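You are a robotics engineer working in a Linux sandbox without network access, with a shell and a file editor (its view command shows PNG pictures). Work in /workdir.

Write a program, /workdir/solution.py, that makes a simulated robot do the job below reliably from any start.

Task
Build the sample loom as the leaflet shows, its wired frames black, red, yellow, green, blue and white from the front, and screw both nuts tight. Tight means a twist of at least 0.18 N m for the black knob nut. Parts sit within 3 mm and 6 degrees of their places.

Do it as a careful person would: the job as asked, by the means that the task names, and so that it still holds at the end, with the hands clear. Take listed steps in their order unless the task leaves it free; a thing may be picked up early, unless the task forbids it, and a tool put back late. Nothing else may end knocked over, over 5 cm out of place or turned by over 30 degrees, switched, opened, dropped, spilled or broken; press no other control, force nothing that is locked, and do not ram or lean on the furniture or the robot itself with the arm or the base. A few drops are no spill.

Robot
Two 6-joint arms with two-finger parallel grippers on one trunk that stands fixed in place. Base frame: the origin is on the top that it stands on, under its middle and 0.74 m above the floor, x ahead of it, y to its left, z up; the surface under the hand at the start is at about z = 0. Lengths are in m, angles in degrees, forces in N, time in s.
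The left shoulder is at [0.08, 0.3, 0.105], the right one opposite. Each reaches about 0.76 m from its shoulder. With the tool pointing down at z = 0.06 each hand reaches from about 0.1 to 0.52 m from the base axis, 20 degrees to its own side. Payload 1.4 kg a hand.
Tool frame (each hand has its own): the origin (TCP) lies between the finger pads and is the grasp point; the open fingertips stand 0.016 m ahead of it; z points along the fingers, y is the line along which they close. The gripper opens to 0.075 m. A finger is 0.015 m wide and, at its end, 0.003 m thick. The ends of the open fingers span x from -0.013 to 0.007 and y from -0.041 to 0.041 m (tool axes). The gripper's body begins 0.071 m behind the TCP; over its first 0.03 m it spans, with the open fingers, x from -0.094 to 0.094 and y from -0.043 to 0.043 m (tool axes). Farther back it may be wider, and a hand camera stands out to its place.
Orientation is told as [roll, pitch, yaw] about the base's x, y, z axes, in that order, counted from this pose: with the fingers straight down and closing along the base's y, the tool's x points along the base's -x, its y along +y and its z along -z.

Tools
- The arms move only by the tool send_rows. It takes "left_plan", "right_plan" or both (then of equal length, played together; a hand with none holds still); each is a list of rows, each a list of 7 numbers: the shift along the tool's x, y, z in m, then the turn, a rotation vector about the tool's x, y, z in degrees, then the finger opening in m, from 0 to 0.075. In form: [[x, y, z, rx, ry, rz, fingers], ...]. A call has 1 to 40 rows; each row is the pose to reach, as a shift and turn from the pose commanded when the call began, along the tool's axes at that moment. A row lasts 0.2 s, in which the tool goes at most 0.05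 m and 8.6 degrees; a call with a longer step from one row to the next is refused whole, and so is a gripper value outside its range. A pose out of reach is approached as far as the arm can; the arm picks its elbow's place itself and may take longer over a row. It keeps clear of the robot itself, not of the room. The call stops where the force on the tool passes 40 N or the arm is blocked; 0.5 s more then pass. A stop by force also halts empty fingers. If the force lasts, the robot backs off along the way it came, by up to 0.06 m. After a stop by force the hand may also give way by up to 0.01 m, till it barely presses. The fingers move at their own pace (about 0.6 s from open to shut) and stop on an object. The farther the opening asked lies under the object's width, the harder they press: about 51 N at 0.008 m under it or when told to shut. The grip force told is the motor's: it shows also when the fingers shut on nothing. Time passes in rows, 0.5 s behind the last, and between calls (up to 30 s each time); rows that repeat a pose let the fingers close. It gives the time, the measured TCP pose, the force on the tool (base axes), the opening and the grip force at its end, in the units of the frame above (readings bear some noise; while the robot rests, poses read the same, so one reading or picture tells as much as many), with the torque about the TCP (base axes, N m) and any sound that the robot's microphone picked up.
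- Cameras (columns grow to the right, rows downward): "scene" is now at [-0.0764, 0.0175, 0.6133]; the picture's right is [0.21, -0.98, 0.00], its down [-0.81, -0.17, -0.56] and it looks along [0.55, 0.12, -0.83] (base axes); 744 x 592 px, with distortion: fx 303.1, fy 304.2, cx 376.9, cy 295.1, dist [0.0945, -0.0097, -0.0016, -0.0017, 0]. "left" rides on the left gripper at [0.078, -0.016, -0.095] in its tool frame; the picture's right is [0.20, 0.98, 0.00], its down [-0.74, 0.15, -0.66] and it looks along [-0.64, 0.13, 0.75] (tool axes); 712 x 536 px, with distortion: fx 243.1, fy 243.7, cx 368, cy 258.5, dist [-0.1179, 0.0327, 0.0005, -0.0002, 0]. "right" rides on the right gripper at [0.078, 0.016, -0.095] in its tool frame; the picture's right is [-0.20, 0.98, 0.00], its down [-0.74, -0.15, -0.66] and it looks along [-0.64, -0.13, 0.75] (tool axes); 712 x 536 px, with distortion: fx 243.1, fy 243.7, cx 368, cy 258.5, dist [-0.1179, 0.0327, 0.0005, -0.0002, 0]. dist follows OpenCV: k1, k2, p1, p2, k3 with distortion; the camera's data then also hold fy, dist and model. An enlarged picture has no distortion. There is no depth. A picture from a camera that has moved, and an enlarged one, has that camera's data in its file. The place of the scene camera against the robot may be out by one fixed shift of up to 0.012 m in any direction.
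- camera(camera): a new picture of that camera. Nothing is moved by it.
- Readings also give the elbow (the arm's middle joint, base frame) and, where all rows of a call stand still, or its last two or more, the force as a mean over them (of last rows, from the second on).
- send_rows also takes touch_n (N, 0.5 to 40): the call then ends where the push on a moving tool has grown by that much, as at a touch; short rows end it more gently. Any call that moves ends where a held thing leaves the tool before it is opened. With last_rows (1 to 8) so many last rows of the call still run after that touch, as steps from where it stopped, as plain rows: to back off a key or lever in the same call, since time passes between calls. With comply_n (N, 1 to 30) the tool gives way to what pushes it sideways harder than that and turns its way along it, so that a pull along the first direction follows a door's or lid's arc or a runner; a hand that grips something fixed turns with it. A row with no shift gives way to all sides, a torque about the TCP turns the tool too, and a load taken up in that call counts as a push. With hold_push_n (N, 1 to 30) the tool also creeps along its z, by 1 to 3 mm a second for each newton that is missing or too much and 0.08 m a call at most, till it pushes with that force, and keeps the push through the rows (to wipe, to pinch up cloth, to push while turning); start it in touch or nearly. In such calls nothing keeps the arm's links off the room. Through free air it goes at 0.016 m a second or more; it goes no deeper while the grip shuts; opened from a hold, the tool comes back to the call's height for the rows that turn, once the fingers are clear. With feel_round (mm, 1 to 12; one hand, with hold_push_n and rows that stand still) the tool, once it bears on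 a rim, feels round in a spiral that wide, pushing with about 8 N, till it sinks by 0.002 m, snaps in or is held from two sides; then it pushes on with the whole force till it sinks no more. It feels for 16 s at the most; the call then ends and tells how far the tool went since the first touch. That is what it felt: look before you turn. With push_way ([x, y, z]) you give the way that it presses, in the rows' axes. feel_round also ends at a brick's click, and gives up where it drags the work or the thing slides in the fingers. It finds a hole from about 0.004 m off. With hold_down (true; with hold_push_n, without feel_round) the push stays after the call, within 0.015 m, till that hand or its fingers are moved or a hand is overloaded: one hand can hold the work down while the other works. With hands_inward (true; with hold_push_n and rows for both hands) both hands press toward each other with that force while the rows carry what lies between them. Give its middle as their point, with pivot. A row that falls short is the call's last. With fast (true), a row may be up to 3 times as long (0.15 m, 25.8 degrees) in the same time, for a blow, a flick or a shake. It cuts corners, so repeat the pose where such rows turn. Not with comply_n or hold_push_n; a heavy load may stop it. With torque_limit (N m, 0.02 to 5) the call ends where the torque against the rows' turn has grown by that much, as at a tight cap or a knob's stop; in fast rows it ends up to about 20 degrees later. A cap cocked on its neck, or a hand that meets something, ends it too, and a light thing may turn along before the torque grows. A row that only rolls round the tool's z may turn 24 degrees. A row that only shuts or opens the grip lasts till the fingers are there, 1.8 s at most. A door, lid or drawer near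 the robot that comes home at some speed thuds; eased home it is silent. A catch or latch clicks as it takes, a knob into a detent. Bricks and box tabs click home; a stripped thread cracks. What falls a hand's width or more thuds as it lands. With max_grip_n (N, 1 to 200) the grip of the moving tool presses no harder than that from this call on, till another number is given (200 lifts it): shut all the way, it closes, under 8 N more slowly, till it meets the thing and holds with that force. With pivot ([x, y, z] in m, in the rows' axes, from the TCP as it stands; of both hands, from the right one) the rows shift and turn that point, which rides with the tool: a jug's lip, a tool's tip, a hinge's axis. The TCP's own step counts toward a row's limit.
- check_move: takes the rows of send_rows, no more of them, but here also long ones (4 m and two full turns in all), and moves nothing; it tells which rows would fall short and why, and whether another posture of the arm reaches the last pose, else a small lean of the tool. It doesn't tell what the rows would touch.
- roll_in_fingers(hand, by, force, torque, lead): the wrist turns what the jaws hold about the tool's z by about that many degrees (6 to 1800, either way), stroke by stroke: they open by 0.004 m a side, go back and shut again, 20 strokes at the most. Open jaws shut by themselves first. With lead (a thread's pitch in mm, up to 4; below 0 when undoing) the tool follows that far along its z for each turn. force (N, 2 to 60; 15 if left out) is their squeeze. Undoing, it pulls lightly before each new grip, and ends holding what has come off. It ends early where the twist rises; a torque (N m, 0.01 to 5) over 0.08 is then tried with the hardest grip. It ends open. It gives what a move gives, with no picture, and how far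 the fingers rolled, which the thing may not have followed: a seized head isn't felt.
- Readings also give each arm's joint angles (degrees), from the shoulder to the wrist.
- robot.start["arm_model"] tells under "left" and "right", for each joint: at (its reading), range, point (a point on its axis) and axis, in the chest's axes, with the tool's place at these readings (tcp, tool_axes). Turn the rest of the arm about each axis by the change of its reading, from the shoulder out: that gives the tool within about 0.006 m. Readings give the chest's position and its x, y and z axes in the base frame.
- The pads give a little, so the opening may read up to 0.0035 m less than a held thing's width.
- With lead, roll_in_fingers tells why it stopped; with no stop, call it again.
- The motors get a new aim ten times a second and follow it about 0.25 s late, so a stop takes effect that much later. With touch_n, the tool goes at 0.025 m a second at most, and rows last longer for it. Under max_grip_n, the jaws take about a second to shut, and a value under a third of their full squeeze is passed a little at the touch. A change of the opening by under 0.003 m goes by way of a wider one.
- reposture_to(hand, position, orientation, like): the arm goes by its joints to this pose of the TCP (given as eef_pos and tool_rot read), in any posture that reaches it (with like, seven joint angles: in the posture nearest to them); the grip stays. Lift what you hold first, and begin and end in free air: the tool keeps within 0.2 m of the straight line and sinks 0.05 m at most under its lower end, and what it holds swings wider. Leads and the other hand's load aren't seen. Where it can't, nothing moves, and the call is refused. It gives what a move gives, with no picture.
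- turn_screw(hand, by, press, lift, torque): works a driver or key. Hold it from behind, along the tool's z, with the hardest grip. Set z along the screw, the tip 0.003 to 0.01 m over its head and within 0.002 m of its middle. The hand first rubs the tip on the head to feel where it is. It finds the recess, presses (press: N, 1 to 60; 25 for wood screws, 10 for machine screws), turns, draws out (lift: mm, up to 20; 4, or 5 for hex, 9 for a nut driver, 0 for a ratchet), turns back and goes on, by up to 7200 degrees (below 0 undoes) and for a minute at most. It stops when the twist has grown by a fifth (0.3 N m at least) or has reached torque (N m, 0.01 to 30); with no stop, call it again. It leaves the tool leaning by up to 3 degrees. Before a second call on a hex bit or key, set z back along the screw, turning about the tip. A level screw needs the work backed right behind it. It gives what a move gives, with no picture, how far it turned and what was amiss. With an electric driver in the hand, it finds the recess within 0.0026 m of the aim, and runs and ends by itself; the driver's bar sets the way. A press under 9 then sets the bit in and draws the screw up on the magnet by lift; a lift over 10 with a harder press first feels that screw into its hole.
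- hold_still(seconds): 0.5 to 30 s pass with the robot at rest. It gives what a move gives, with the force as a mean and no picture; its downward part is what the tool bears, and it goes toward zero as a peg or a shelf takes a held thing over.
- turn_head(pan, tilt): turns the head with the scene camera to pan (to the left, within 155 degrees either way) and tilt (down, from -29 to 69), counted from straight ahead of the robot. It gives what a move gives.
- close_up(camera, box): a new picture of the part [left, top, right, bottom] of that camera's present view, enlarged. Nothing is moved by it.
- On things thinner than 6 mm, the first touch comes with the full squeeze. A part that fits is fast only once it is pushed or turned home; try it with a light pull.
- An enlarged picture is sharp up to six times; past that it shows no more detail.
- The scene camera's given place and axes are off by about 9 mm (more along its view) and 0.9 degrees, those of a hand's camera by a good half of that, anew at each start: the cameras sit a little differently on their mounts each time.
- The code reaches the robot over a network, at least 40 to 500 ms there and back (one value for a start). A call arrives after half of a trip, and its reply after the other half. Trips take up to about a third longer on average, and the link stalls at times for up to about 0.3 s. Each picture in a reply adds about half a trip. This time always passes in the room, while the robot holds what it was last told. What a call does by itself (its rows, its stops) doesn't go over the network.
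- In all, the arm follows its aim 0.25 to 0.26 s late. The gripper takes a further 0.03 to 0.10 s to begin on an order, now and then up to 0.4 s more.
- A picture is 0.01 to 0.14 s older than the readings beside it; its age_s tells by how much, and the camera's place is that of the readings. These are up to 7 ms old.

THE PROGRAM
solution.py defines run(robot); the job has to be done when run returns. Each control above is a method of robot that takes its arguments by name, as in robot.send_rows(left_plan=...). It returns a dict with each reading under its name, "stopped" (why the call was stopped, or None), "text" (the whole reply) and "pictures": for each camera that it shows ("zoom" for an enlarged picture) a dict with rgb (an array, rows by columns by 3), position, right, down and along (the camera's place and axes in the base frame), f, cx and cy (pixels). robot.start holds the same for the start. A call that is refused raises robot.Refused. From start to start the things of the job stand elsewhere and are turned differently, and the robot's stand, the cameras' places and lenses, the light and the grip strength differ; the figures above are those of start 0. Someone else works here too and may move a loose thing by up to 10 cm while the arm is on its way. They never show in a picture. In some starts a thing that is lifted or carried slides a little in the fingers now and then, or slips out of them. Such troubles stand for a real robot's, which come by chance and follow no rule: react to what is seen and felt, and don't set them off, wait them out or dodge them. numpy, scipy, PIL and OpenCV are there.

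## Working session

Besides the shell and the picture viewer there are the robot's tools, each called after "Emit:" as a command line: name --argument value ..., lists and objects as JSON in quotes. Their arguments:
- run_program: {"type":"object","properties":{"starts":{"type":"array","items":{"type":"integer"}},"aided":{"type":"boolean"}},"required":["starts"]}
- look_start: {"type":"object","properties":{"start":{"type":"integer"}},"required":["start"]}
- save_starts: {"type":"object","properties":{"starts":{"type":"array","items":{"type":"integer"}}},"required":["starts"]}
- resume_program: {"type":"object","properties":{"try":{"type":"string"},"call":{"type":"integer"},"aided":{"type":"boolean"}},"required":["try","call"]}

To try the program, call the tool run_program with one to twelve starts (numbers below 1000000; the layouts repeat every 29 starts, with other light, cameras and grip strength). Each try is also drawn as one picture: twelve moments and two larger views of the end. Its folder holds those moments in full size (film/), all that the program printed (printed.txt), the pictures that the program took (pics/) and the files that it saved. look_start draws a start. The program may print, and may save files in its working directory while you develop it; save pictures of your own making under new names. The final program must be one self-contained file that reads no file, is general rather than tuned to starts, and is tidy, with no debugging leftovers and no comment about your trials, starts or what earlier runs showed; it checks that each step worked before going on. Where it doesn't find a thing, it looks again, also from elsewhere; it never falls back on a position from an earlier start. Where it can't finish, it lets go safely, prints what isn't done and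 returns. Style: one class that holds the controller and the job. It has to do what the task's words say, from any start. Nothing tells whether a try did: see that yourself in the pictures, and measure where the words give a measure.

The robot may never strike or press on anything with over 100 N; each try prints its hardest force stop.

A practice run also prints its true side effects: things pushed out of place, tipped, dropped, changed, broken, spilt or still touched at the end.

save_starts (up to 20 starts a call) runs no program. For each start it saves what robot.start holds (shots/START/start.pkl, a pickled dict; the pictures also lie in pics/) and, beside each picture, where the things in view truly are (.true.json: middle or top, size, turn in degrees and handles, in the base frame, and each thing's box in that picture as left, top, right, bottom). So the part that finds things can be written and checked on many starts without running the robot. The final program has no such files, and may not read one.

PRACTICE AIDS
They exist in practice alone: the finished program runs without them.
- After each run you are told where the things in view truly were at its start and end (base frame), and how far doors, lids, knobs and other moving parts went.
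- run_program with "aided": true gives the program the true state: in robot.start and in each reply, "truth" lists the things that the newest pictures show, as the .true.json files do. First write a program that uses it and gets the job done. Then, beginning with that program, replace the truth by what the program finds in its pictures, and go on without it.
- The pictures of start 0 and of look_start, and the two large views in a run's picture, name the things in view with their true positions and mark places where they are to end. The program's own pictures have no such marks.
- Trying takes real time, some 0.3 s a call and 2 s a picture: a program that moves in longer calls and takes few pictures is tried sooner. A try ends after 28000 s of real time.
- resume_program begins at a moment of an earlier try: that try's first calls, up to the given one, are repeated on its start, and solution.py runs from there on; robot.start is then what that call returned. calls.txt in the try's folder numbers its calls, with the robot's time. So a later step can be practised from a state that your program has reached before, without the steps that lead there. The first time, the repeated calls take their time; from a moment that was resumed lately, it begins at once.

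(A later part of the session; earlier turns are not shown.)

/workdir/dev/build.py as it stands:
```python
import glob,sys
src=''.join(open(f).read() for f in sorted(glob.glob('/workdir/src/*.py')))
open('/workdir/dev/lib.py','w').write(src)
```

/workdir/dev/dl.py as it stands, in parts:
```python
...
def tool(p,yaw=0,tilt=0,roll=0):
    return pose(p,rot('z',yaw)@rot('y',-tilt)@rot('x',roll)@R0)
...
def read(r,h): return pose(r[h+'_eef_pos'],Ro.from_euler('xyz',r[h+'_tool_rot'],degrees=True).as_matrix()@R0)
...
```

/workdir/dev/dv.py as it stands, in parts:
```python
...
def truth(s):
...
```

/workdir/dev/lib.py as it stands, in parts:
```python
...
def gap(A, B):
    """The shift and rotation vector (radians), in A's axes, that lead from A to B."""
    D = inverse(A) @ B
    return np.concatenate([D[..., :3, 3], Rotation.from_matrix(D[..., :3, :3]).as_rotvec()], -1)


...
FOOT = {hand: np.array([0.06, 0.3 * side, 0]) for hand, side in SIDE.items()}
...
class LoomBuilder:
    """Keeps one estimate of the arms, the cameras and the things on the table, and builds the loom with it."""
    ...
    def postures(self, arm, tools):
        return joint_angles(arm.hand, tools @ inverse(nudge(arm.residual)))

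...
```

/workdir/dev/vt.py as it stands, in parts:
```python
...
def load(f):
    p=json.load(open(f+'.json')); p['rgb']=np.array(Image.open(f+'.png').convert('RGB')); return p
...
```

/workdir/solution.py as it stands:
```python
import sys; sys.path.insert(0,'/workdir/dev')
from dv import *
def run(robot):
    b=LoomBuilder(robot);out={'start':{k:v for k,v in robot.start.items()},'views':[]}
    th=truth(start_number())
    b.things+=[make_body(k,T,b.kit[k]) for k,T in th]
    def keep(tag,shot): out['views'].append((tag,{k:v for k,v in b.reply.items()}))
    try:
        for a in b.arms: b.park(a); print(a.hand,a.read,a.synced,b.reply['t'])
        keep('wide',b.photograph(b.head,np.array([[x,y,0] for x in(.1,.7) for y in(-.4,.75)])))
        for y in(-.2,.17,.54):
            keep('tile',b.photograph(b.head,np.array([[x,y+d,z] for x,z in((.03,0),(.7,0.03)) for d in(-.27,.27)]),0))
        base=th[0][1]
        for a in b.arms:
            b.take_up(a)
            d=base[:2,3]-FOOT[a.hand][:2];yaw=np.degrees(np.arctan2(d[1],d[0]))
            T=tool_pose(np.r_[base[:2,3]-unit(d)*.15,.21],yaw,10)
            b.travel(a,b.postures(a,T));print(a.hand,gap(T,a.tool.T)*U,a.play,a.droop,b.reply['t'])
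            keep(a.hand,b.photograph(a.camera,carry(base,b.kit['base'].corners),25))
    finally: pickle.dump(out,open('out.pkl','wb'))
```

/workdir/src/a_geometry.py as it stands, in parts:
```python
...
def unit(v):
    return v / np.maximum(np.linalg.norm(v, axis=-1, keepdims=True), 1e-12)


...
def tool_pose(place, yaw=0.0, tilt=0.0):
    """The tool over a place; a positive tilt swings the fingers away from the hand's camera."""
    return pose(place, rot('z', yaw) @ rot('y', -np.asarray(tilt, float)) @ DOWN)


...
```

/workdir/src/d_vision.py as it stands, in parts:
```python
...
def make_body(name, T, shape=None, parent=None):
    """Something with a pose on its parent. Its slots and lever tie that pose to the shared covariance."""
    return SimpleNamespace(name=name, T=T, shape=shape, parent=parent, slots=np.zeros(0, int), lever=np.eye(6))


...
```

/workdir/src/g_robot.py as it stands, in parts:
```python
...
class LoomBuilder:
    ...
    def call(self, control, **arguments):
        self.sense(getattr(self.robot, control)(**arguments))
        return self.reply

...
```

Emit:
run_program --starts '[29,30,31]'

```text
start 29: the program crashed; ended at 15 s after 5 calls; force stops 0; side effects: none; picture: runs/010_start29/film.png
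truly, at the start (base frame, m): loom base middle [0.391, 0.103, 0.078], turned -90.0 degrees; loom side frame middle [0.355, 0.474, 0.064], turned -90.0 degrees; loom side frame middle [0.355, 0.422, 0.064], turned -90.0 degrees; red heddle shaft middle [0.457, -0.142, 0.047], turned -90.0 degrees; yellow heddle shaft middle [0.352, -0.142, 0.047], turned -90.0 degrees; green heddle shaft middle [0.492, -0.142, 0.047], turned -90.0 degrees; blue heddle shaft middle [0.422, -0.142, 0.047], turned -90.0 degrees; black reed middle [0.527, -0.142, 0.047], turned -90.0 degrees; white raddle middle [0.387, -0.142, 0.047], turned -90.0 degrees; purple warp beam middle [0.3, -0.16, 0.016], turned -89.0 degrees; bare cloth beam middle [0.165, -0.063, 0.016], turned 120.0 degrees; cross bar middle [0.305, 0.316, 0.008], turned 0.0 degrees; cross bar middle [0.22, 0.369, 0.008], turned -178.0 degrees; top rail middle [0.331, 0.264, 0.006], turned 0.0 degrees; black knob nut middle [0.398, 0.363, 0.008], turned -113.0 degrees; black knob nut middle [0.452, 0.356, 0.008], turned -70.0 degrees
truly, at the end (base frame, m): loom base middle [0.391, 0.103, 0.078], turned -90.0 degrees; loom side frame middle [0.355, 0.474, 0.064], turned -90.0 degrees; loom side frame middle [0.355, 0.422, 0.064], turned -90.0 degrees; red heddle shaft middle [0.457, -0.142, 0.047], turned -90.0 degrees; yellow heddle shaft middle [0.352, -0.142, 0.047], turned -90.0 degrees; green heddle shaft middle [0.492, -0.142, 0.047], turned -90.0 degrees; blue heddle shaft middle [0.422, -0.142, 0.047], turned -90.0 degrees; black reed middle [0.527, -0.142, 0.047], turned -90.0 degrees; white raddle middle [0.387, -0.142, 0.047], turned -90.0 degrees; purple warp beam middle [0.3, -0.16, 0.016], turned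 -89.0 degrees; bare cloth beam middle [0.165, -0.063, 0.016], turned 120.0 degrees; cross bar middle [0.305, 0.316, 0.008], turned 0.0 degrees; cross bar middle [0.22, 0.369, 0.008], turned -178.0 degrees; top rail middle [0.331, 0.264, 0.006], turned 0.0 degrees; black knob nut middle [0.398, 0.363, 0.008], turned -113.0 degrees; black knob nut middle [0.452, 0.356, 0.008], turned -70.0 degrees
left [90.27  8.57 60.27 85.06 -0.22  0.56] True 7.6
right [-90.17   9.51  60.11  85.08  -0.48   0.25] True 14.2
Traceback (most recent call last):
  File "solution.py", line 10, in run
    keep('wide',b.photograph(b.head,np.array([[x,y,0] for x in(.1,.7) for y in(-.4,.75)])))
                ~~~~~~~~~~~~^^^^^^^^^^^^^^^^^^^^^^^^^^^^^^^^^^^^^^^^^^^^^^^^^^^^^^^^^^^^^^
  File "/workdir/dev/lib.py", line 1094, in photograph
    reply = self.call('close_up', camera=camera.name, box=np.r_[low, low + size].astype(int).tolist())
  File "/workdir/dev/lib.py", line 963, in call
    self.sense(getattr(self.robot, control)(**arguments))
    ~~~~~~~~~~^^^^^^^^^^^^^^^^^^^^^^^^^^^^^^^^^^^^^^^^^^^
  File "/workdir/dev/lib.py", line 952, in sense
    read = joint_angles(arm.hand, read_pose(reply, arm.hand))
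                                  ~~~~~~~~~^^^^^^^^^^^^^^^^^
  File "/workdir/dev/lib.py", line 127, in read_pose
    turn = Rotation.from_euler('xyz', reply[hand + '_tool_rot'], degrees=True)
                                      ~~~~~^^^^^^^^^^^^^^^^^^^^
KeyError: 'left_tool_rot'

start 30: the program crashed; ended at 13 s after 5 calls; force stops 0; side effects: none; picture: runs/010_start30/film.png
truly, at the start (base frame, m): loom base middle [0.376, 0.225, 0.078], turned -91.0 degrees; loom side frame middle [0.367, 0.652, 0.058], turned -88.0 degrees; loom side frame middle [0.36, 0.547, 0.058], turned -92.0 degrees; red heddle shaft middle [0.457, 0.008, 0.047], turned -90.0 degrees; yellow heddle shaft middle [0.352, 0.008, 0.047], turned -90.0 degrees; green heddle shaft middle [0.492, 0.008, 0.047], turned -90.0 degrees; blue heddle shaft middle [0.422, 0.008, 0.047], turned -90.0 degrees; black reed middle [0.527, 0.008, 0.047], turned -90.0 degrees; white raddle middle [0.387, 0.008, 0.047], turned -90.0 degrees; purple warp beam middle [0.282, -0.043, 0.016], turned -88.0 degrees; bare cloth beam middle [0.224, -0.018, 0.016], turned 86.0 degrees; cross bar middle [0.305, 0.466, 0.008], turned 0.0 degrees; cross bar middle [0.213, 0.507, 0.008], turned -2.0 degrees; top rail middle [0.178, 0.408, 0.006], turned -173.0 degrees; black knob nut middle [0.326, 0.389, 0.008], turned -89.0 degrees; black knob nut middle [0.475, 0.469, 0.008], turned -84.0 degrees
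truly, at the end (base frame, m): loom base middle [0.376, 0.225, 0.078], turned -91.0 degrees; loom side frame middle [0.367, 0.652, 0.058], turned -88.0 degrees; loom side frame middle [0.36, 0.547, 0.058], turned -92.0 degrees; red heddle shaft middle [0.457, 0.008, 0.047], turned -90.0 degrees; yellow heddle shaft middle [0.352, 0.008, 0.047], turned -90.0 degrees; green heddle shaft middle [0.492, 0.008, 0.047], turned -90.0 degrees; blue heddle shaft middle [0.422, 0.008, 0.047], turned -90.0 degrees; black reed middle [0.527, 0.008, 0.047], turned -90.0 degrees; white raddle middle [0.387, 0.008, 0.047], turned -90.0 degrees; purple warp beam middle [0.282, -0.043, 0.016], turned -88.0 degrees; bare cloth beam middle [0.224, -0.018, 0.016], turned 86.0 degrees; cross bar middle [0.305, 0.466, 0.008], turned 0.0 degrees; cross bar middle [0.213, 0.507, 0.008], turned -2.0 degrees; top rail middle [0.178, 0.408, 0.006], turned -173.0 degrees; black knob nut middle [0.326, 0.389, 0.008], turned -89.0 degrees; black knob nut middle [0.475, 0.469, 0.008], turned -84.0 degrees
left [89.94  9.92 59.9  85.28 -0.1  -0.21] True 7.0
right [-90.24  10.17  59.43  85.5   -0.54   0.13] True 13.4
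Traceback (most recent call last):
  File "solution.py", line 10, in run
    keep('wide',b.photograph(b.head,np.array([[x,y,0] for x in(.1,.7) for y in(-.4,.75)])))
                ~~~~~~~~~~~~^^^^^^^^^^^^^^^^^^^^^^^^^^^^^^^^^^^^^^^^^^^^^^^^^^^^^^^^^^^^^^
  File "/workdir/dev/lib.py", line 1094, in photograph
    reply = self.call('close_up', camera=camera.name, box=np.r_[low, low + size].astype(int).tolist())
  File "/workdir/dev/lib.py", line 963, in call
    self.sense(getattr(self.robot, control)(**arguments))
    ~~~~~~~~~~^^^^^^^^^^^^^^^^^^^^^^^^^^^^^^^^^^^^^^^^^^^
  File "/workdir/dev/lib.py", line 952, in sense
    read = joint_angles(arm.hand, read_pose(reply, arm.hand))
                                  ~~~~~~~~~^^^^^^^^^^^^^^^^^
  File "/workdir/dev/lib.py", line 127, in read_pose
    turn = Rotation.from_euler('xyz', reply[hand + '_tool_rot'], degrees=True)
                                      ~~~~~^^^^^^^^^^^^^^^^^^^^
KeyError: 'left_tool_rot'

start 31: the program crashed; ended at 15 s after 5 calls; force stops 0; side effects: none; picture: runs/010_start31/film.png
truly, at the start (base frame, m): loom base middle [0.389, 0.135, 0.078], turned -93.0 degrees; loom side frame middle [0.335, 0.551, 0.058], turned -88.0 degrees; loom side frame middle [0.355, 0.472, 0.064], turned -90.0 degrees; red heddle shaft middle [0.458, -0.092, 0.047], turned -90.0 degrees; yellow heddle shaft middle [0.353, -0.092, 0.047], turned -90.0 degrees; green heddle shaft middle [0.493, -0.092, 0.047], turned -90.0 degrees; blue heddle shaft middle [0.423, -0.092, 0.047], turned -90.0 degrees; black reed middle [0.528, -0.092, 0.047], turned -90.0 degrees; white raddle middle [0.388, -0.092, 0.047], turned -90.0 degrees; purple warp beam middle [0.153, -0.154, 0.016],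 turned 3.0 degrees; bare cloth beam middle [0.168, 0.067, 0.016], turned -90.0 degrees; cross bar middle [0.298, 0.366, 0.008], turned 1.0 degrees; cross bar middle [0.247, 0.419, 0.008], turned 2.0 degrees; top rail middle [0.319, 0.307, 0.006], turned 2.0 degrees; black knob nut middle [0.487, 0.322, 0.008], turned -94.0 degrees; black knob nut middle [0.413, 0.412, 0.008], turned -97.0 degrees
truly, at the end (base frame, m): loom base middle [0.389, 0.135, 0.078], turned -93.0 degrees; loom side frame middle [0.335, 0.551, 0.058], turned -88.0 degrees; loom side frame middle [0.355, 0.472, 0.064], turned -90.0 degrees; red heddle shaft middle [0.458, -0.092, 0.047], turned -90.0 degrees; yellow heddle shaft middle [0.353, -0.092, 0.047], turned -90.0 degrees; green heddle shaft middle [0.493, -0.092, 0.047], turned -90.0 degrees; blue heddle shaft middle [0.423, -0.092, 0.047], turned -90.0 degrees; black reed middle [0.528, -0.092, 0.047], turned -90.0 degrees; white raddle middle [0.388, -0.092, 0.047], turned -90.0 degrees; purple warp beam middle [0.153, -0.154, 0.016], turned 3.0 degrees; bare cloth beam middle [0.168, 0.067, 0.016], turned -90.0 degrees; cross bar middle [0.298, 0.366, 0.008], turned 1.0 degrees; cross bar middle [0.247, 0.419, 0.008], turned 2.0 degrees; top rail middle [0.319, 0.307, 0.006], turned 2.0 degrees; black knob nut middle [0.487, 0.322, 0.008], turned -94.0 degrees; black knob nut middle [0.413, 0.412, 0.008], turned -97.0 degrees
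left [90.06  9.86 60.04 85.2   0.55 -0.33] True 7.7
right [-90.04   9.63  60.07  85.3   -0.46   0.31] True 14.7
Traceback (most recent call last):
  File "solution.py", line 10, in run
    keep('wide',b.photograph(b.head,np.array([[x,y,0] for x in(.1,.7) for y in(-.4,.75)])))
                ~~~~~~~~~~~~^^^^^^^^^^^^^^^^^^^^^^^^^^^^^^^^^^^^^^^^^^^^^^^^^^^^^^^^^^^^^^
  File "/workdir/dev/lib.py", line 1094, in photograph
    reply = self.call('close_up', camera=camera.name, box=np.r_[low, low + size].astype(int).tolist())
  File "/workdir/dev/lib.py", line 963, in call
    self.sense(getattr(self.robot, control)(**arguments))
    ~~~~~~~~~~^^^^^^^^^^^^^^^^^^^^^^^^^^^^^^^^^^^^^^^^^^^
  File "/workdir/dev/lib.py", line 952, in sense
    read = joint_angles(arm.hand, read_pose(reply, arm.hand))
                                  ~~~~~~~~~^^^^^^^^^^^^^^^^^
  File "/workdir/dev/lib.py", line 127, in read_pose
    turn = Rotation.from_euler('xyz', reply[hand + '_tool_rot'], degrees=True)
                                      ~~~~~^^^^^^^^^^^^^^^^^^^^
KeyError: 'left_tool_rot'
```

```bash
cd /workdir; python - <<'E'
p='src/g_robot.py';s=open(p).read()
s=s.replace("""        reply = self.call('close_up', camera=camera.name, box=np.r_[low, low + size].astype(int).tolist())
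""","""        reply = self.robot.close_up(camera=camera.name, box=np.r_[low, low + size].astype(int).tolist())
""")
open(p,'w').write(s)
p='solution.py';s=open(p).read()
s=s.replace("""    def keep(tag,shot): out['views'].append((tag,{k:v for k,v in b.reply.items()}))
""","""    cu=robot.close_up;last={}
    class W:
        def __getattr__(s,n): return getattr(robot,n)
        def close_up(s,**k): last['r']=cu(**k);return last['r']
    b.robot=W()
    def keep(tag,shot): out['views'].append((tag,dict(b.reply),dict(last['r']),[a.way.copy() for a in b.arms]))
""").replace("print(a.hand,a.read,a.synced,b.reply['t'])","pass").replace(";print(a.hand,gap(T,a.tool.T)*U,a.play,a.droop,b.reply['t'])",";print(a.hand,gap(T,a.tool.T)*U)")
open(p,'w').write(s)
E
python dev/build.py
```

```text
(no output)
```

Emit:
run_program --starts '[30,32,35,42,45,51,53,47,37,41]'

```text
start 30: the program crashed; ended at 19 s after 9 calls; force stops 0; side effects: none; picture: runs/011_start30/film.png
truly, at the start (base frame, m): loom base middle [0.376, 0.225, 0.078], turned -91.0 degrees; loom side frame middle [0.367, 0.652, 0.058], turned -88.0 degrees; loom side frame middle [0.36, 0.547, 0.058], turned -92.0 degrees; red heddle shaft middle [0.457, 0.008, 0.047], turned -90.0 degrees; yellow heddle shaft middle [0.352, 0.008, 0.047], turned -90.0 degrees; green heddle shaft middle [0.492, 0.008, 0.047], turned -90.0 degrees; blue heddle shaft middle [0.422, 0.008, 0.047], turned -90.0 degrees; black reed middle [0.527, 0.008, 0.047], turned -90.0 degrees; white raddle middle [0.387, 0.008, 0.047], turned -90.0 degrees; purple warp beam middle [0.282, -0.043, 0.016], turned -88.0 degrees; bare cloth beam middle [0.224, -0.018, 0.016], turned 86.0 degrees; cross bar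 middle [0.305, 0.466, 0.008], turned 0.0 degrees; cross bar middle [0.213, 0.507, 0.008], turned -2.0 degrees; top rail middle [0.178, 0.408, 0.006], turned -173.0 degrees; black knob nut middle [0.326, 0.389, 0.008], turned -89.0 degrees; black knob nut middle [0.475, 0.469, 0.008], turned -84.0 degrees
truly, at the end (base frame, m): loom base middle [0.376, 0.225, 0.078], turned -91.0 degrees; loom side frame middle [0.367, 0.652, 0.058], turned -88.0 degrees; loom side frame middle [0.36, 0.547, 0.058], turned -92.0 degrees; red heddle shaft middle [0.457, 0.008, 0.047], turned -90.0 degrees; yellow heddle shaft middle [0.352, 0.008, 0.047], turned -90.0 degrees; green heddle shaft middle [0.492, 0.008, 0.047], turned -90.0 degrees; blue heddle shaft middle [0.422, 0.008, 0.047], turned -90.0 degrees; black reed middle [0.527, 0.008, 0.047], turned -90.0 degrees; white raddle middle [0.387, 0.008, 0.047], turned -90.0 degrees; purple warp beam middle [0.282, -0.043, 0.016], turned -88.0 degrees; bare cloth beam middle [0.224, -0.018, 0.016], turned 86.0 degrees; cross bar middle [0.305, 0.466, 0.008], turned 0.0 degrees; cross bar middle [0.213, 0.507, 0.008], turned -2.0 degrees; top rail middle [0.178, 0.408, 0.006], turned -173.0 degrees; black knob nut middle [0.326, 0.389, 0.008], turned -89.0 degrees; black knob nut middle [0.475, 0.469, 0.008], turned -84.0 degrees
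Traceback (most recent call last):
  File "solution.py", line 23, in run
    b.travel(a,b.postures(a,T));print(a.hand,gap(T,a.tool.T)*U)
    ~~~~~~~~^^^^^^^^^^^^^^^^^^^
  File "/workdir/dev/lib.py", line 1052, in travel
    raise Setback('the arm was stopped on its way')
lib.Setback: the arm was stopped on its way

start 32: the program crashed; ended at 22 s after 9 calls; force stops 0; side effects: none; picture: runs/011_start32/film.png
truly, at the start (base frame, m): loom base middle [0.38, -0.057, 0.078], turned -94.0 degrees; loom side frame middle [0.355, 0.324, 0.064], turned -90.0 degrees; loom side frame middle [0.355, 0.272, 0.064], turned -90.0 degrees; red heddle shaft middle [0.457, -0.292, 0.047], turned -90.0 degrees; yellow heddle shaft middle [0.352, -0.292, 0.047], turned -90.0 degrees; green heddle shaft middle [0.492, -0.292, 0.047], turned -90.0 degrees; blue heddle shaft middle [0.422, -0.292, 0.047], turned -90.0 degrees; black reed middle [0.527, -0.292, 0.047], turned -90.0 degrees; white raddle middle [0.387, -0.292, 0.047], turned -90.0 degrees; purple warp beam middle [0.296, -0.394, 0.016], turned 97.0 degrees; bare cloth beam middle [0.15, -0.349, 0.016], turned 80.0 degrees; cross bar middle [0.159, -0.104, 0.008], turned -52.0 degrees; cross bar middle [0.263, 0.182, 0.008], turned 10.0 degrees; top rail middle [0.305, 0.114, 0.006], turned 3.0 degrees; black knob nut middle [0.399, 0.202, 0.008], turned -108.0 degrees; black knob nut middle [0.462, 0.132, 0.008], turned -78.0 degrees
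truly, at the end (base frame, m): loom base middle [0.38, -0.057, 0.078], turned -94.0 degrees; loom side frame middle [0.355, 0.324, 0.064], turned -90.0 degrees; loom side frame middle [0.355, 0.272, 0.064], turned -90.0 degrees; red heddle shaft middle [0.457, -0.292, 0.047], turned -90.0 degrees; yellow heddle shaft middle [0.352, -0.292, 0.047], turned -90.0 degrees; green heddle shaft middle [0.492, -0.292, 0.047], turned -90.0 degrees; blue heddle shaft middle [0.422, -0.292, 0.047], turned -90.0 degrees; black reed middle [0.527, -0.292, 0.047], turned -90.0 degrees; white raddle middle [0.387, -0.292, 0.047], turned -90.0 degrees; purple warp beam middle [0.296, -0.394, 0.016], turned 97.0 degrees; bare cloth beam middle [0.15, -0.349, 0.016], turned 80.0 degrees; cross bar middle [0.159, -0.104, 0.008], turned -52.0 degrees; cross bar middle [0.263, 0.182, 0.008], turned 10.0 degrees; top rail middle [0.305, 0.114, 0.006], turned 3.0 degrees; black knob nut middle [0.399, 0.202, 0.008], turned -108.0 degrees; black knob nut middle [0.462, 0.132, 0.008], turned -78.0 degrees
Traceback (most recent call last):
  File "solution.py", line 23, in run
    b.travel(a,b.postures(a,T));print(a.hand,gap(T,a.tool.T)*U)
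    ~~~~~~~~^^^^^^^^^^^^^^^^^^^
  File "/workdir/dev/lib.py", line 1052, in travel
    raise Setback('the arm was stopped on its way')
lib.Setback: the arm was stopped on its way

start 35: the program crashed; ended at 38 s after 12 calls; force stops 0; side effects: none; picture: runs/011_start35/film.png
truly, at the start (base frame, m): loom base middle [0.37, 0.097, 0.078], turned -90.0 degrees; loom side frame middle [0.355, 0.474, 0.064], turned -90.0 degrees; loom side frame middle [0.355, 0.422, 0.064], turned -90.0 degrees; red heddle shaft middle [0.457, -0.142, 0.047], turned -90.0 degrees; yellow heddle shaft middle [0.352, -0.142, 0.047], turned -90.0 degrees; green heddle shaft middle [0.492, -0.142, 0.047], turned -90.0 degrees; blue heddle shaft middle [0.422, -0.142, 0.047], turned -90.0 degrees; black reed middle [0.527, -0.142, 0.047], turned -90.0 degrees; white raddle middle [0.387, -0.142, 0.047], turned -90.0 degrees; purple warp beam middle [0.277, -0.123, 0.016], turned -79.0 degrees; bare cloth beam middle [0.075, 0.024, 0.016], turned -90.0 degrees; cross bar middle [0.304, 0.352, 0.008], turned 4.0 degrees; cross bar middle [0.143, 0.068, 0.008], turned -102.0 degrees; top rail middle [0.353, 0.263, 0.006], turned 3.0 degrees; black knob nut middle [0.426, 0.356, 0.008], turned -70.0 degrees; black knob nut middle [0.484, 0.373, 0.008], turned -122.0 degrees
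truly, at the end (base frame, m): loom base middle [0.37, 0.097, 0.078], turned -90.0 degrees; loom side frame middle [0.355, 0.474, 0.064], turned -90.0 degrees; loom side frame middle [0.355, 0.422, 0.064], turned -90.0 degrees; red heddle shaft middle [0.457, -0.142, 0.047], turned -90.0 degrees; yellow heddle shaft middle [0.352, -0.142, 0.047], turned -90.0 degrees; green heddle shaft middle [0.492, -0.142, 0.047], turned -90.0 degrees; blue heddle shaft middle [0.422, -0.142, 0.047], turned -90.0 degrees; black reed middle [0.527, -0.142, 0.047], turned -90.0 degrees; white raddle middle [0.387, -0.142, 0.047], turned -90.0 degrees; purple warp beam middle [0.277, -0.123, 0.016], turned -79.0 degrees; bare cloth beam middle [0.075, 0.024, 0.016], turned -90.0 degrees; cross bar middle [0.304, 0.352, 0.008], turned 4.0 degrees; cross bar middle [0.143, 0.068, 0.008], turned -102.0 degrees; top rail middle [0.353, 0.263, 0.006], turned 3.0 degrees; black knob nut middle [0.426, 0.356, 0.008], turned -70.0 degrees; black knob nut middle [0.484, 0.373, 0.008], turned -122.0 degrees
left [ 1.3   2.74 -0.64 -0.22  0.2   0.11]
Traceback (most recent call last):
  File "solution.py", line 23, in run
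    b.travel(a,b.postures(a,T));print(a.hand,gap(T,a.tool.T)*U)
    ~~~~~~~~^^^^^^^^^^^^^^^^^^^
  File "/workdir/dev/lib.py", line 1052, in travel
    raise Setback('the arm was stopped on its way')
lib.Setback: the arm was stopped on its way

start 42: the program crashed; ended at 20 s after 9 calls; force stops 0; side effects: none; picture: runs/011_start42/film.png
truly, at the start (base frame, m): loom base middle [0.342, 0.146, 0.078], turned -91.0 degrees; loom side frame middle [0.334, 0.551, 0.058], turned -87.0 degrees; loom side frame middle [0.355, 0.472, 0.064], turned -90.0 degrees; red heddle shaft middle [0.457, -0.092, 0.047], turned -90.0 degrees; yellow heddle shaft middle [0.352, -0.092, 0.047], turned -90.0 degrees; green heddle shaft middle [0.492, -0.092, 0.047], turned -90.0 degrees; blue heddle shaft middle [0.422, -0.092, 0.047], turned -90.0 degrees; black reed middle [0.527, -0.092, 0.047], turned -90.0 degrees; white raddle middle [0.387, -0.092, 0.047], turned -90.0 degrees; purple warp beam middle [0.66, -0.047, 0.016], turned -81.0 degrees; bare cloth beam middle [0.132, -0.102, 0.016], turned 134.0 degrees; cross bar middle [0.266, 0.371, 0.008], turned -1.0 degrees; cross bar middle [0.226, 0.412, 0.008], turned -177.0 degrees; top rail middle [0.34, 0.307, 0.006], turned 0.0 degrees; black knob nut middle [0.409, 0.406, 0.008], turned 5.0 degrees; black knob nut middle [0.433, 0.358, 0.008], turned -91.0 degrees
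truly, at the end (base frame, m): loom base middle [0.342, 0.146, 0.078], turned -91.0 degrees; loom side frame middle [0.334, 0.551, 0.058], turned -87.0 degrees; loom side frame middle [0.355, 0.472, 0.064], turned -90.0 degrees; red heddle shaft middle [0.457, -0.092, 0.047], turned -90.0 degrees; yellow heddle shaft middle [0.352, -0.092, 0.047], turned -90.0 degrees; green heddle shaft middle [0.492, -0.092, 0.047], turned -90.0 degrees; blue heddle shaft middle [0.422, -0.092, 0.047], turned -90.0 degrees; black reed middle [0.527, -0.092, 0.047], turned -90.0 degrees; white raddle middle [0.387, -0.092, 0.047], turned -90.0 degrees; purple warp beam middle [0.66, -0.047, 0.016], turned -81.0 degrees; bare cloth beam middle [0.132, -0.102, 0.016], turned 134.0 degrees; cross bar middle [0.266, 0.371, 0.008], turned -1.0 degrees; cross bar middle [0.226, 0.412, 0.008], turned -177.0 degrees; top rail middle [0.34, 0.307, 0.006], turned 0.0 degrees; black knob nut middle [0.409, 0.406, 0.008], turned 5.0 degrees; black knob nut middle [0.433, 0.358, 0.008], turned -91.0 degrees
Traceback (most recent call last):
  File "solution.py", line 23, in run
    b.travel(a,b.postures(a,T));print(a.hand,gap(T,a.tool.T)*U)
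    ~~~~~~~~^^^^^^^^^^^^^^^^^^^
  File "/workdir/dev/lib.py", line 1052, in travel
    raise Setback('the arm was stopped on its way')
lib.Setback: the arm was stopped on its way

start 45: the program ran to its end; ended at 37 s after 13 calls; force stops 0; side effects: none; picture: runs/011_start45/film.png
truly, at the start (base frame, m): loom base middle [0.374, 0.053, 0.078], turned -91.0 degrees; loom side frame middle [0.263, 0.331, 0.058], turned -94.0 degrees; loom side frame middle [0.355, 0.372, 0.064], turned -90.0 degrees; red heddle shaft middle [0.457, -0.192, 0.047], turned -90.0 degrees; yellow heddle shaft middle [0.352, -0.192, 0.047], turned -90.0 degrees; green heddle shaft middle [0.492, -0.192, 0.047], turned -90.0 degrees; blue heddle shaft middle [0.422, -0.192, 0.047], turned -90.0 degrees; black reed middle [0.527, -0.192, 0.047], turned -90.0 degrees; white raddle middle [0.387, -0.192, 0.047], turned -90.0 degrees; purple warp beam middle [0.118, -0.05, 0.016], turned 82.0 degrees; bare cloth beam middle [0.201, -0.215, 0.016], turned 101.0 degrees; cross bar middle [0.256, 0.28, 0.008], turned -7.0 degrees; cross bar middle [0.415, 0.453, 0.008], turned -7.0 degrees; top rail middle [0.353, 0.213, 0.006], turned 2.0 degrees; black knob nut middle [0.44, 0.297, 0.008], turned -99.0 degrees; black knob nut middle [0.494, 0.279, 0.008], turned -69.0 degrees
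truly, at the end (base frame, m): loom base middle [0.374, 0.053, 0.078], turned -91.0 degrees; loom side frame middle [0.263, 0.331, 0.058], turned -94.0 degrees; loom side frame middle [0.355, 0.372, 0.064], turned -90.0 degrees; red heddle shaft middle [0.457, -0.192, 0.047], turned -90.0 degrees; yellow heddle shaft middle [0.352, -0.192, 0.047], turned -90.0 degrees; green heddle shaft middle [0.492, -0.192, 0.047], turned -90.0 degrees; blue heddle shaft middle [0.422, -0.192, 0.047], turned -90.0 degrees; black reed middle [0.527, -0.192, 0.047], turned -90.0 degrees; white raddle middle [0.387, -0.192, 0.047], turned -90.0 degrees; purple warp beam middle [0.118, -0.05, 0.016], turned 82.0 degrees; bare cloth beam middle [0.201, -0.215, 0.016], turned 101.0 degrees; cross bar middle [0.256, 0.28, 0.008], turned -7.0 degrees; cross bar middle [0.415, 0.453, 0.008], turned -7.0 degrees; top rail middle [0.353, 0.213, 0.006], turned 2.0 degrees; black knob nut middle [0.44, 0.297, 0.008], turned -99.0 degrees; black knob nut middle [0.494, 0.279, 0.008], turned -69.0 degrees
left [ 1.3  -1.43 -1.65  0.64  0.    0.43]
right [ 3.39  2.26  4.69 -0.61  0.79  0.81]

start 51: the program ran to its end; ended at 39 s after 13 calls; force stops 0; side effects: none; picture: runs/011_start51/film.png
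truly, at the start (base frame, m): loom base middle [0.347, 0.039, 0.078], turned -90.0 degrees; loom side frame middle [0.349, 0.45, 0.058], turned -91.0 degrees; loom side frame middle [0.396, 0.328, 0.058], turned -90.0 degrees; red heddle shaft middle [0.457, -0.192, 0.047], turned -90.0 degrees; yellow heddle shaft middle [0.352, -0.192, 0.047], turned -90.0 degrees; green heddle shaft middle [0.492, -0.192, 0.047], turned -90.0 degrees; blue heddle shaft middle [0.422, -0.192, 0.047], turned -90.0 degrees; black reed middle [0.527, -0.192, 0.047], turned -90.0 degrees; white raddle middle [0.387, -0.192, 0.047], turned -90.0 degrees; purple warp beam middle [0.614, -0.198, 0.016], turned 102.0 degrees; bare cloth beam middle [0.223, -0.208, 0.016], turned -77.0 degrees; cross bar middle [0.285, 0.276, 0.008], turned 10.0 degrees; cross bar middle [0.147, 0.134, 0.008], turned -90.0 degrees; top rail middle [0.375, 0.21, 0.006], turned 176.0 degrees; black knob nut middle [0.434, 0.27, 0.008], turned -93.0 degrees; black knob nut middle [0.511, 0.273, 0.008], turned -82.0 degrees
truly, at the end (base frame, m): loom base middle [0.347, 0.039, 0.078], turned -90.0 degrees; loom side frame middle [0.349, 0.45, 0.058], turned -91.0 degrees; loom side frame middle [0.396, 0.328, 0.058], turned -90.0 degrees; red heddle shaft middle [0.457, -0.192, 0.047], turned -90.0 degrees; yellow heddle shaft middle [0.352, -0.192, 0.047], turned -90.0 degrees; green heddle shaft middle [0.492, -0.192, 0.047], turned -90.0 degrees; blue heddle shaft middle [0.422, -0.192, 0.047], turned -90.0 degrees; black reed middle [0.527, -0.192, 0.047], turned -90.0 degrees; white raddle middle [0.387, -0.192, 0.047], turned -90.0 degrees; purple warp beam middle [0.614, -0.198, 0.016], turned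 102.0 degrees; bare cloth beam middle [0.223, -0.208, 0.016], turned -77.0 degrees; cross bar middle [0.285, 0.276, 0.008], turned 10.0 degrees; cross bar middle [0.147, 0.134, 0.008], turned -90.0 degrees; top rail middle [0.375, 0.21, 0.006], turned 176.0 degrees; black knob nut middle [0.434, 0.27, 0.008], turned -93.0 degrees; black knob nut middle [0.511, 0.273, 0.008], turned -82.0 degrees
left [ 1.35  1.41 -0.24 -0.22  0.4  -0.94]
right [ 1.81  2.83 -2.25 -0.63 -0.01  0.61]

start 53: the program crashed; ended at 18 s after 9 calls; force stops 0; side effects: none; picture: runs/011_start53/film.png
truly, at the start (base frame, m): loom base middle [0.374, 0.335, 0.078], turned -86.0 degrees; loom side frame middle [0.343, 0.752, 0.058], turned -90.0 degrees; loom side frame middle [0.355, 0.672, 0.064], turned -90.0 degrees; red heddle shaft middle [0.457, 0.108, 0.047], turned -90.0 degrees; yellow heddle shaft middle [0.352, 0.108, 0.047], turned -90.0 degrees; green heddle shaft middle [0.492, 0.108, 0.047], turned -90.0 degrees; blue heddle shaft middle [0.422, 0.108, 0.047], turned -90.0 degrees; black reed middle [0.527, 0.108, 0.047], turned -90.0 degrees; white raddle middle [0.387, 0.108, 0.047], turned -90.0 degrees; purple warp beam middle [0.29, 0.083, 0.016], turned -82.0 degrees; bare cloth beam middle [0.114, 0.133, 0.016], turned -138.0 degrees; cross bar middle [0.298, 0.566, 0.008], turned 1.0 degrees; cross bar middle [0.151, 0.631, 0.008], turned -175.0 degrees; top rail middle [0.301, 0.515, 0.006], turned 3.0 degrees; black knob nut middle [0.465, 0.515, 0.008], turned -117.0 degrees; black knob nut middle [0.498, 0.597, 0.008], turned -91.0 degrees
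truly, at the end (base frame, m): loom base middle [0.374, 0.335, 0.078], turned -86.0 degrees; loom side frame middle [0.343, 0.752, 0.058], turned -90.0 degrees; loom side frame middle [0.355, 0.672, 0.064], turned -90.0 degrees; red heddle shaft middle [0.457, 0.108, 0.047], turned -90.0 degrees; yellow heddle shaft middle [0.352, 0.108, 0.047], turned -90.0 degrees; green heddle shaft middle [0.492, 0.108, 0.047], turned -90.0 degrees; blue heddle shaft middle [0.422, 0.108, 0.047], turned -90.0 degrees; black reed middle [0.527, 0.108, 0.047], turned -90.0 degrees; white raddle middle [0.387, 0.108, 0.047], turned -90.0 degrees; purple warp beam middle [0.29, 0.083, 0.016], turned -82.0 degrees; bare cloth beam middle [0.114, 0.133, 0.016], turned -138.0 degrees; cross bar middle [0.298, 0.566, 0.008], turned 1.0 degrees; cross bar middle [0.151, 0.631, 0.008], turned -175.0 degrees; top rail middle [0.301, 0.515, 0.006], turned 3.0 degrees; black knob nut middle [0.465, 0.515, 0.008], turned -117.0 degrees; black knob nut middle [0.498, 0.597, 0.008], turned -91.0 degrees
Traceback (most recent call last):
  File "solution.py", line 23, in run
    b.travel(a,b.postures(a,T));print(a.hand,gap(T,a.tool.T)*U)
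    ~~~~~~~~^^^^^^^^^^^^^^^^^^^
  File "/workdir/dev/lib.py", line 1052, in travel
    raise Setback('the arm was stopped on its way')
lib.Setback: the arm was stopped on its way

start 47: the program crashed; ended at 37 s after 12 calls; force stops 0; side effects: none; picture: runs/011_start47/film.png
truly, at the start (base frame, m): loom base middle [0.384, 0.048, 0.078], turned -87.0 degrees; loom side frame middle [0.376, 0.453, 0.058], turned -90.0 degrees; loom side frame middle [0.401, 0.322, 0.058], turned -92.0 degrees; red heddle shaft middle [0.457, -0.192, 0.047], turned -90.0 degrees; yellow heddle shaft middle [0.352, -0.192, 0.047], turned -90.0 degrees; green heddle shaft middle [0.492, -0.192, 0.047], turned -90.0 degrees; blue heddle shaft middle [0.422, -0.192, 0.047], turned -90.0 degrees; black reed middle [0.527, -0.192, 0.047], turned -90.0 degrees; white raddle middle [0.387, -0.192, 0.047], turned -90.0 degrees; purple warp beam middle [0.26, -0.209, 0.016], turned -94.0 degrees; bare cloth beam middle [0.155, -0.021, 0.016], turned -91.0 degrees; cross bar middle [0.306, 0.284, 0.008], turned -2.0 degrees; cross bar middle [0.15, 0.211, 0.008], turned 94.0 degrees; top rail middle [0.343, 0.21, 0.006], turned 0.0 degrees; black knob nut middle [0.445, 0.27, 0.008], turned -85.0 degrees; black knob nut middle [0.503, 0.271, 0.008], turned -90.0 degrees
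truly, at the end (base frame, m): loom base middle [0.384, 0.048, 0.078], turned -87.0 degrees; loom side frame middle [0.376, 0.453, 0.058], turned -90.0 degrees; loom side frame middle [0.401, 0.322, 0.058], turned -92.0 degrees; red heddle shaft middle [0.457, -0.192, 0.047], turned -90.0 degrees; yellow heddle shaft middle [0.352, -0.192, 0.047], turned -90.0 degrees; green heddle shaft middle [0.492, -0.192, 0.047], turned -90.0 degrees; blue heddle shaft middle [0.422, -0.192, 0.047], turned -90.0 degrees; black reed middle [0.527, -0.192, 0.047], turned -90.0 degrees; white raddle middle [0.387, -0.192, 0.047], turned -90.0 degrees; purple warp beam middle [0.26, -0.209, 0.016], turned -94.0 degrees; bare cloth beam middle [0.155, -0.021, 0.016], turned -91.0 degrees; cross bar middle [0.306, 0.284, 0.008], turned -2.0 degrees; cross bar middle [0.15, 0.211, 0.008], turned 94.0 degrees; top rail middle [0.343, 0.21, 0.006], turned 0.0 degrees; black knob nut middle [0.445, 0.27, 0.008], turned -85.0 degrees; black knob nut middle [0.503, 0.271, 0.008], turned -90.0 degrees
left [ 4.62 -2.57  0.51  0.65  0.5   0.54]
Traceback (most recent call last):
  File "solution.py", line 23, in run
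    b.travel(a,b.postures(a,T));print(a.hand,gap(T,a.tool.T)*U)
    ~~~~~~~~^^^^^^^^^^^^^^^^^^^
  File "/workdir/dev/lib.py", line 1052, in travel
    raise Setback('the arm was stopped on its way')
lib.Setback: the arm was stopped on its way

start 37: the program crashed; ended at 24 s after 9 calls; force stops 0; side effects: none; picture: runs/011_start37/film.png
truly, at the start (base frame, m): loom base middle [0.345, 0.128, 0.078], turned -91.0 degrees; loom side frame middle [0.355, 0.524, 0.064], turned -90.0 degrees; loom side frame middle [0.334, 0.447, 0.058], turned -90.0 degrees; red heddle shaft middle [0.458, -0.092, 0.047], turned -90.0 degrees; yellow heddle shaft middle [0.353, -0.092, 0.047], turned -90.0 degrees; green heddle shaft middle [0.493, -0.092, 0.047], turned -90.0 degrees; blue heddle shaft middle [0.423, -0.092, 0.047], turned -90.0 degrees; black reed middle [0.528, -0.092, 0.047], turned -90.0 degrees; white raddle middle [0.388, -0.092, 0.047], turned -90.0 degrees; purple warp beam middle [0.3, -0.124, 0.016], turned -88.0 degrees; bare cloth beam middle [0.178, -0.171, 0.016], turned -86.0 degrees; cross bar middle [0.267, 0.366, 0.008], turned -2.0 degrees; cross bar middle [0.267, 0.413, 0.008], turned -3.0 degrees; top rail middle [0.342, 0.31, 0.006], turned 1.0 degrees; black knob nut middle [0.442, 0.402, 0.008], turned -94.0 degrees; black knob nut middle [0.493, 0.375, 0.008], turned -96.0 degrees
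truly, at the end (base frame, m): loom base middle [0.345, 0.128, 0.078], turned -91.0 degrees; loom side frame middle [0.355, 0.524, 0.064], turned -90.0 degrees; loom side frame middle [0.334, 0.447, 0.058], turned -90.0 degrees; red heddle shaft middle [0.458, -0.092, 0.047], turned -90.0 degrees; yellow heddle shaft middle [0.353, -0.092, 0.047], turned -90.0 degrees; green heddle shaft middle [0.493, -0.092, 0.047], turned -90.0 degrees; blue heddle shaft middle [0.423, -0.092, 0.047], turned -90.0 degrees; black reed middle [0.528, -0.092, 0.047], turned -90.0 degrees; white raddle middle [0.388, -0.092, 0.047], turned -90.0 degrees; purple warp beam middle [0.3, -0.124, 0.016], turned -88.0 degrees; bare cloth beam middle [0.178, -0.171, 0.016], turned -86.0 degrees; cross bar middle [0.267, 0.366, 0.008], turned -2.0 degrees; cross bar middle [0.267, 0.413, 0.008], turned -3.0 degrees; top rail middle [0.342, 0.31, 0.006], turned 1.0 degrees; black knob nut middle [0.442, 0.402, 0.008], turned -94.0 degrees; black knob nut middle [0.493, 0.375, 0.008], turned -96.0 degrees
Traceback (most recent call last):
  File "solution.py", line 23, in run
    b.travel(a,b.postures(a,T));print(a.hand,gap(T,a.tool.T)*U)
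    ~~~~~~~~^^^^^^^^^^^^^^^^^^^
  File "/workdir/dev/lib.py", line 1052, in travel
    raise Setback('the arm was stopped on its way')
lib.Setback: the arm was stopped on its way

start 41: the program crashed; ended at 31 s after 12 calls; force stops 0; side effects: none; picture: runs/011_start41/film.png
truly, at the start (base frame, m): loom base middle [0.381, 0.138, 0.078], turned -89.0 degrees; loom side frame middle [0.377, 0.55, 0.058], turned -89.0 degrees; loom side frame middle [0.348, 0.472, 0.064], turned -90.0 degrees; red heddle shaft middle [0.457, -0.092, 0.047], turned -90.0 degrees; yellow heddle shaft middle [0.352, -0.092, 0.047], turned -90.0 degrees; green heddle shaft middle [0.492, -0.092, 0.047], turned -90.0 degrees; blue heddle shaft middle [0.422, -0.092, 0.047], turned -90.0 degrees; black reed middle [0.527, -0.092, 0.047], turned -90.0 degrees; white raddle middle [0.387, -0.092, 0.047], turned -90.0 degrees; purple warp beam middle [0.265, -0.135, 0.016], turned -78.0 degrees; bare cloth beam middle [0.133, -0.036, 0.016], turned 58.0 degrees; cross bar middle [0.322, 0.374, 0.008], turned -5.0 degrees; cross bar middle [0.3, 0.421, 0.008], turned -4.0 degrees; top rail middle [0.365, 0.31, 0.006], turned 6.0 degrees; black knob nut middle [0.444, 0.414, 0.008], turned -89.0 degrees; black knob nut middle [0.507, 0.399, 0.008], turned -107.0 degrees
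truly, at the end (base frame, m): loom base middle [0.381, 0.138, 0.078], turned -89.0 degrees; loom side frame middle [0.377, 0.55, 0.058], turned -89.0 degrees; loom side frame middle [0.348, 0.472, 0.064], turned -90.0 degrees; red heddle shaft middle [0.457, -0.092, 0.047], turned -90.0 degrees; yellow heddle shaft middle [0.352, -0.092, 0.047], turned -90.0 degrees; green heddle shaft middle [0.492, -0.092, 0.047], turned -90.0 degrees; blue heddle shaft middle [0.422, -0.092, 0.047], turned -90.0 degrees; black reed middle [0.527, -0.092, 0.047], turned -90.0 degrees; white raddle middle [0.387, -0.092, 0.047], turned -90.0 degrees; purple warp beam middle [0.265, -0.135, 0.016], turned -78.0 degrees; bare cloth beam middle [0.133, -0.036, 0.016], turned 58.0 degrees; cross bar middle [0.322, 0.374, 0.008], turned -5.0 degrees; cross bar middle [0.3, 0.421, 0.008], turned -4.0 degrees; top rail middle [0.365, 0.31, 0.006], turned 6.0 degrees; black knob nut middle [0.444, 0.414, 0.008], turned -89.0 degrees; black knob nut middle [0.507, 0.399, 0.008], turned -107.0 degrees
left [ 3.21 -2.28 -0.97  0.7   0.2  -0.25]
Traceback (most recent call last):
  File "solution.py", line 23, in run
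    b.travel(a,b.postures(a,T));print(a.hand,gap(T,a.tool.T)*U)
    ~~~~~~~~^^^^^^^^^^^^^^^^^^^
  File "/workdir/dev/lib.py", line 1052, in travel
    raise Setback('the arm was stopped on its way')
lib.Setback: the arm was stopped on its way
```

```bash
cd /workdir; cat runs/011_start30/calls.txt; ls runs/011_start30 runs/011_start30/pics; python - <<'E'
import sys; sys.path.insert(0,'/workdir/dev')
from dv import *
o=pickle.load(open('runs/011_start45/out.pkl','rb'))
print(o['views'][0][2].keys()); print(o['views'][0][2]['text'][:600])
class R: pass
for s in(30,32,53):
    r=R(); r.start=pickle.load(open(f'runs/011_start{s}/out.pkl','rb'))['start']; b=LoomBuilder(r)
    th=truth(s);b.things+=[make_body(k,T,b.kit[k]) for k,T in th];base=th[0][1]
    a=b.arms[0];d=base[:2,3]-FOOT[a.hand][:2];yaw=np.degrees(np.arctan2(d[1],d[0]))
    T=tool_pose(np.r_[base[:2,3]-unit(d)*.15,.21],yaw,10);print(s,b.postures(a,T))
E
```

```text
1 6.3 s send_rows
2 7.0 s reposture_to
3 12.6 s send_rows
4 13.4 s reposture_to
5 13.4 s close_up
6 13.5 s close_up
7 13.6 s close_up
8 13.7 s close_up
9 18.9 s send_rows
runs/011_start30:
calls.txt
film
film.png
out.pkl
pics
printed.txt
solution.py

runs/011_start30/pics:
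000_left.json
000_left.png
000_right.json
000_right.png
000_scene.json
000_scene.png
007_zoom.json
007_zoom.png
008_zoom.json
008_zoom.png
009_zoom.json
009_zoom.png
010_zoom.json
010_zoom.png
dict_keys(['stopped', 'text', '1.48 times; it has an f, cx and cy of its own', 'pictures'])
1.48 times; it has an f, cx and cy of its own
30 [-13.35 -16.87  98.1   88.77   0.     0.  ]
32 [-48.13  17.24  63.87  88.89   0.     0.  ]
53 [  6.36 -18.64  99.26  89.38   0.     0.  ]
```

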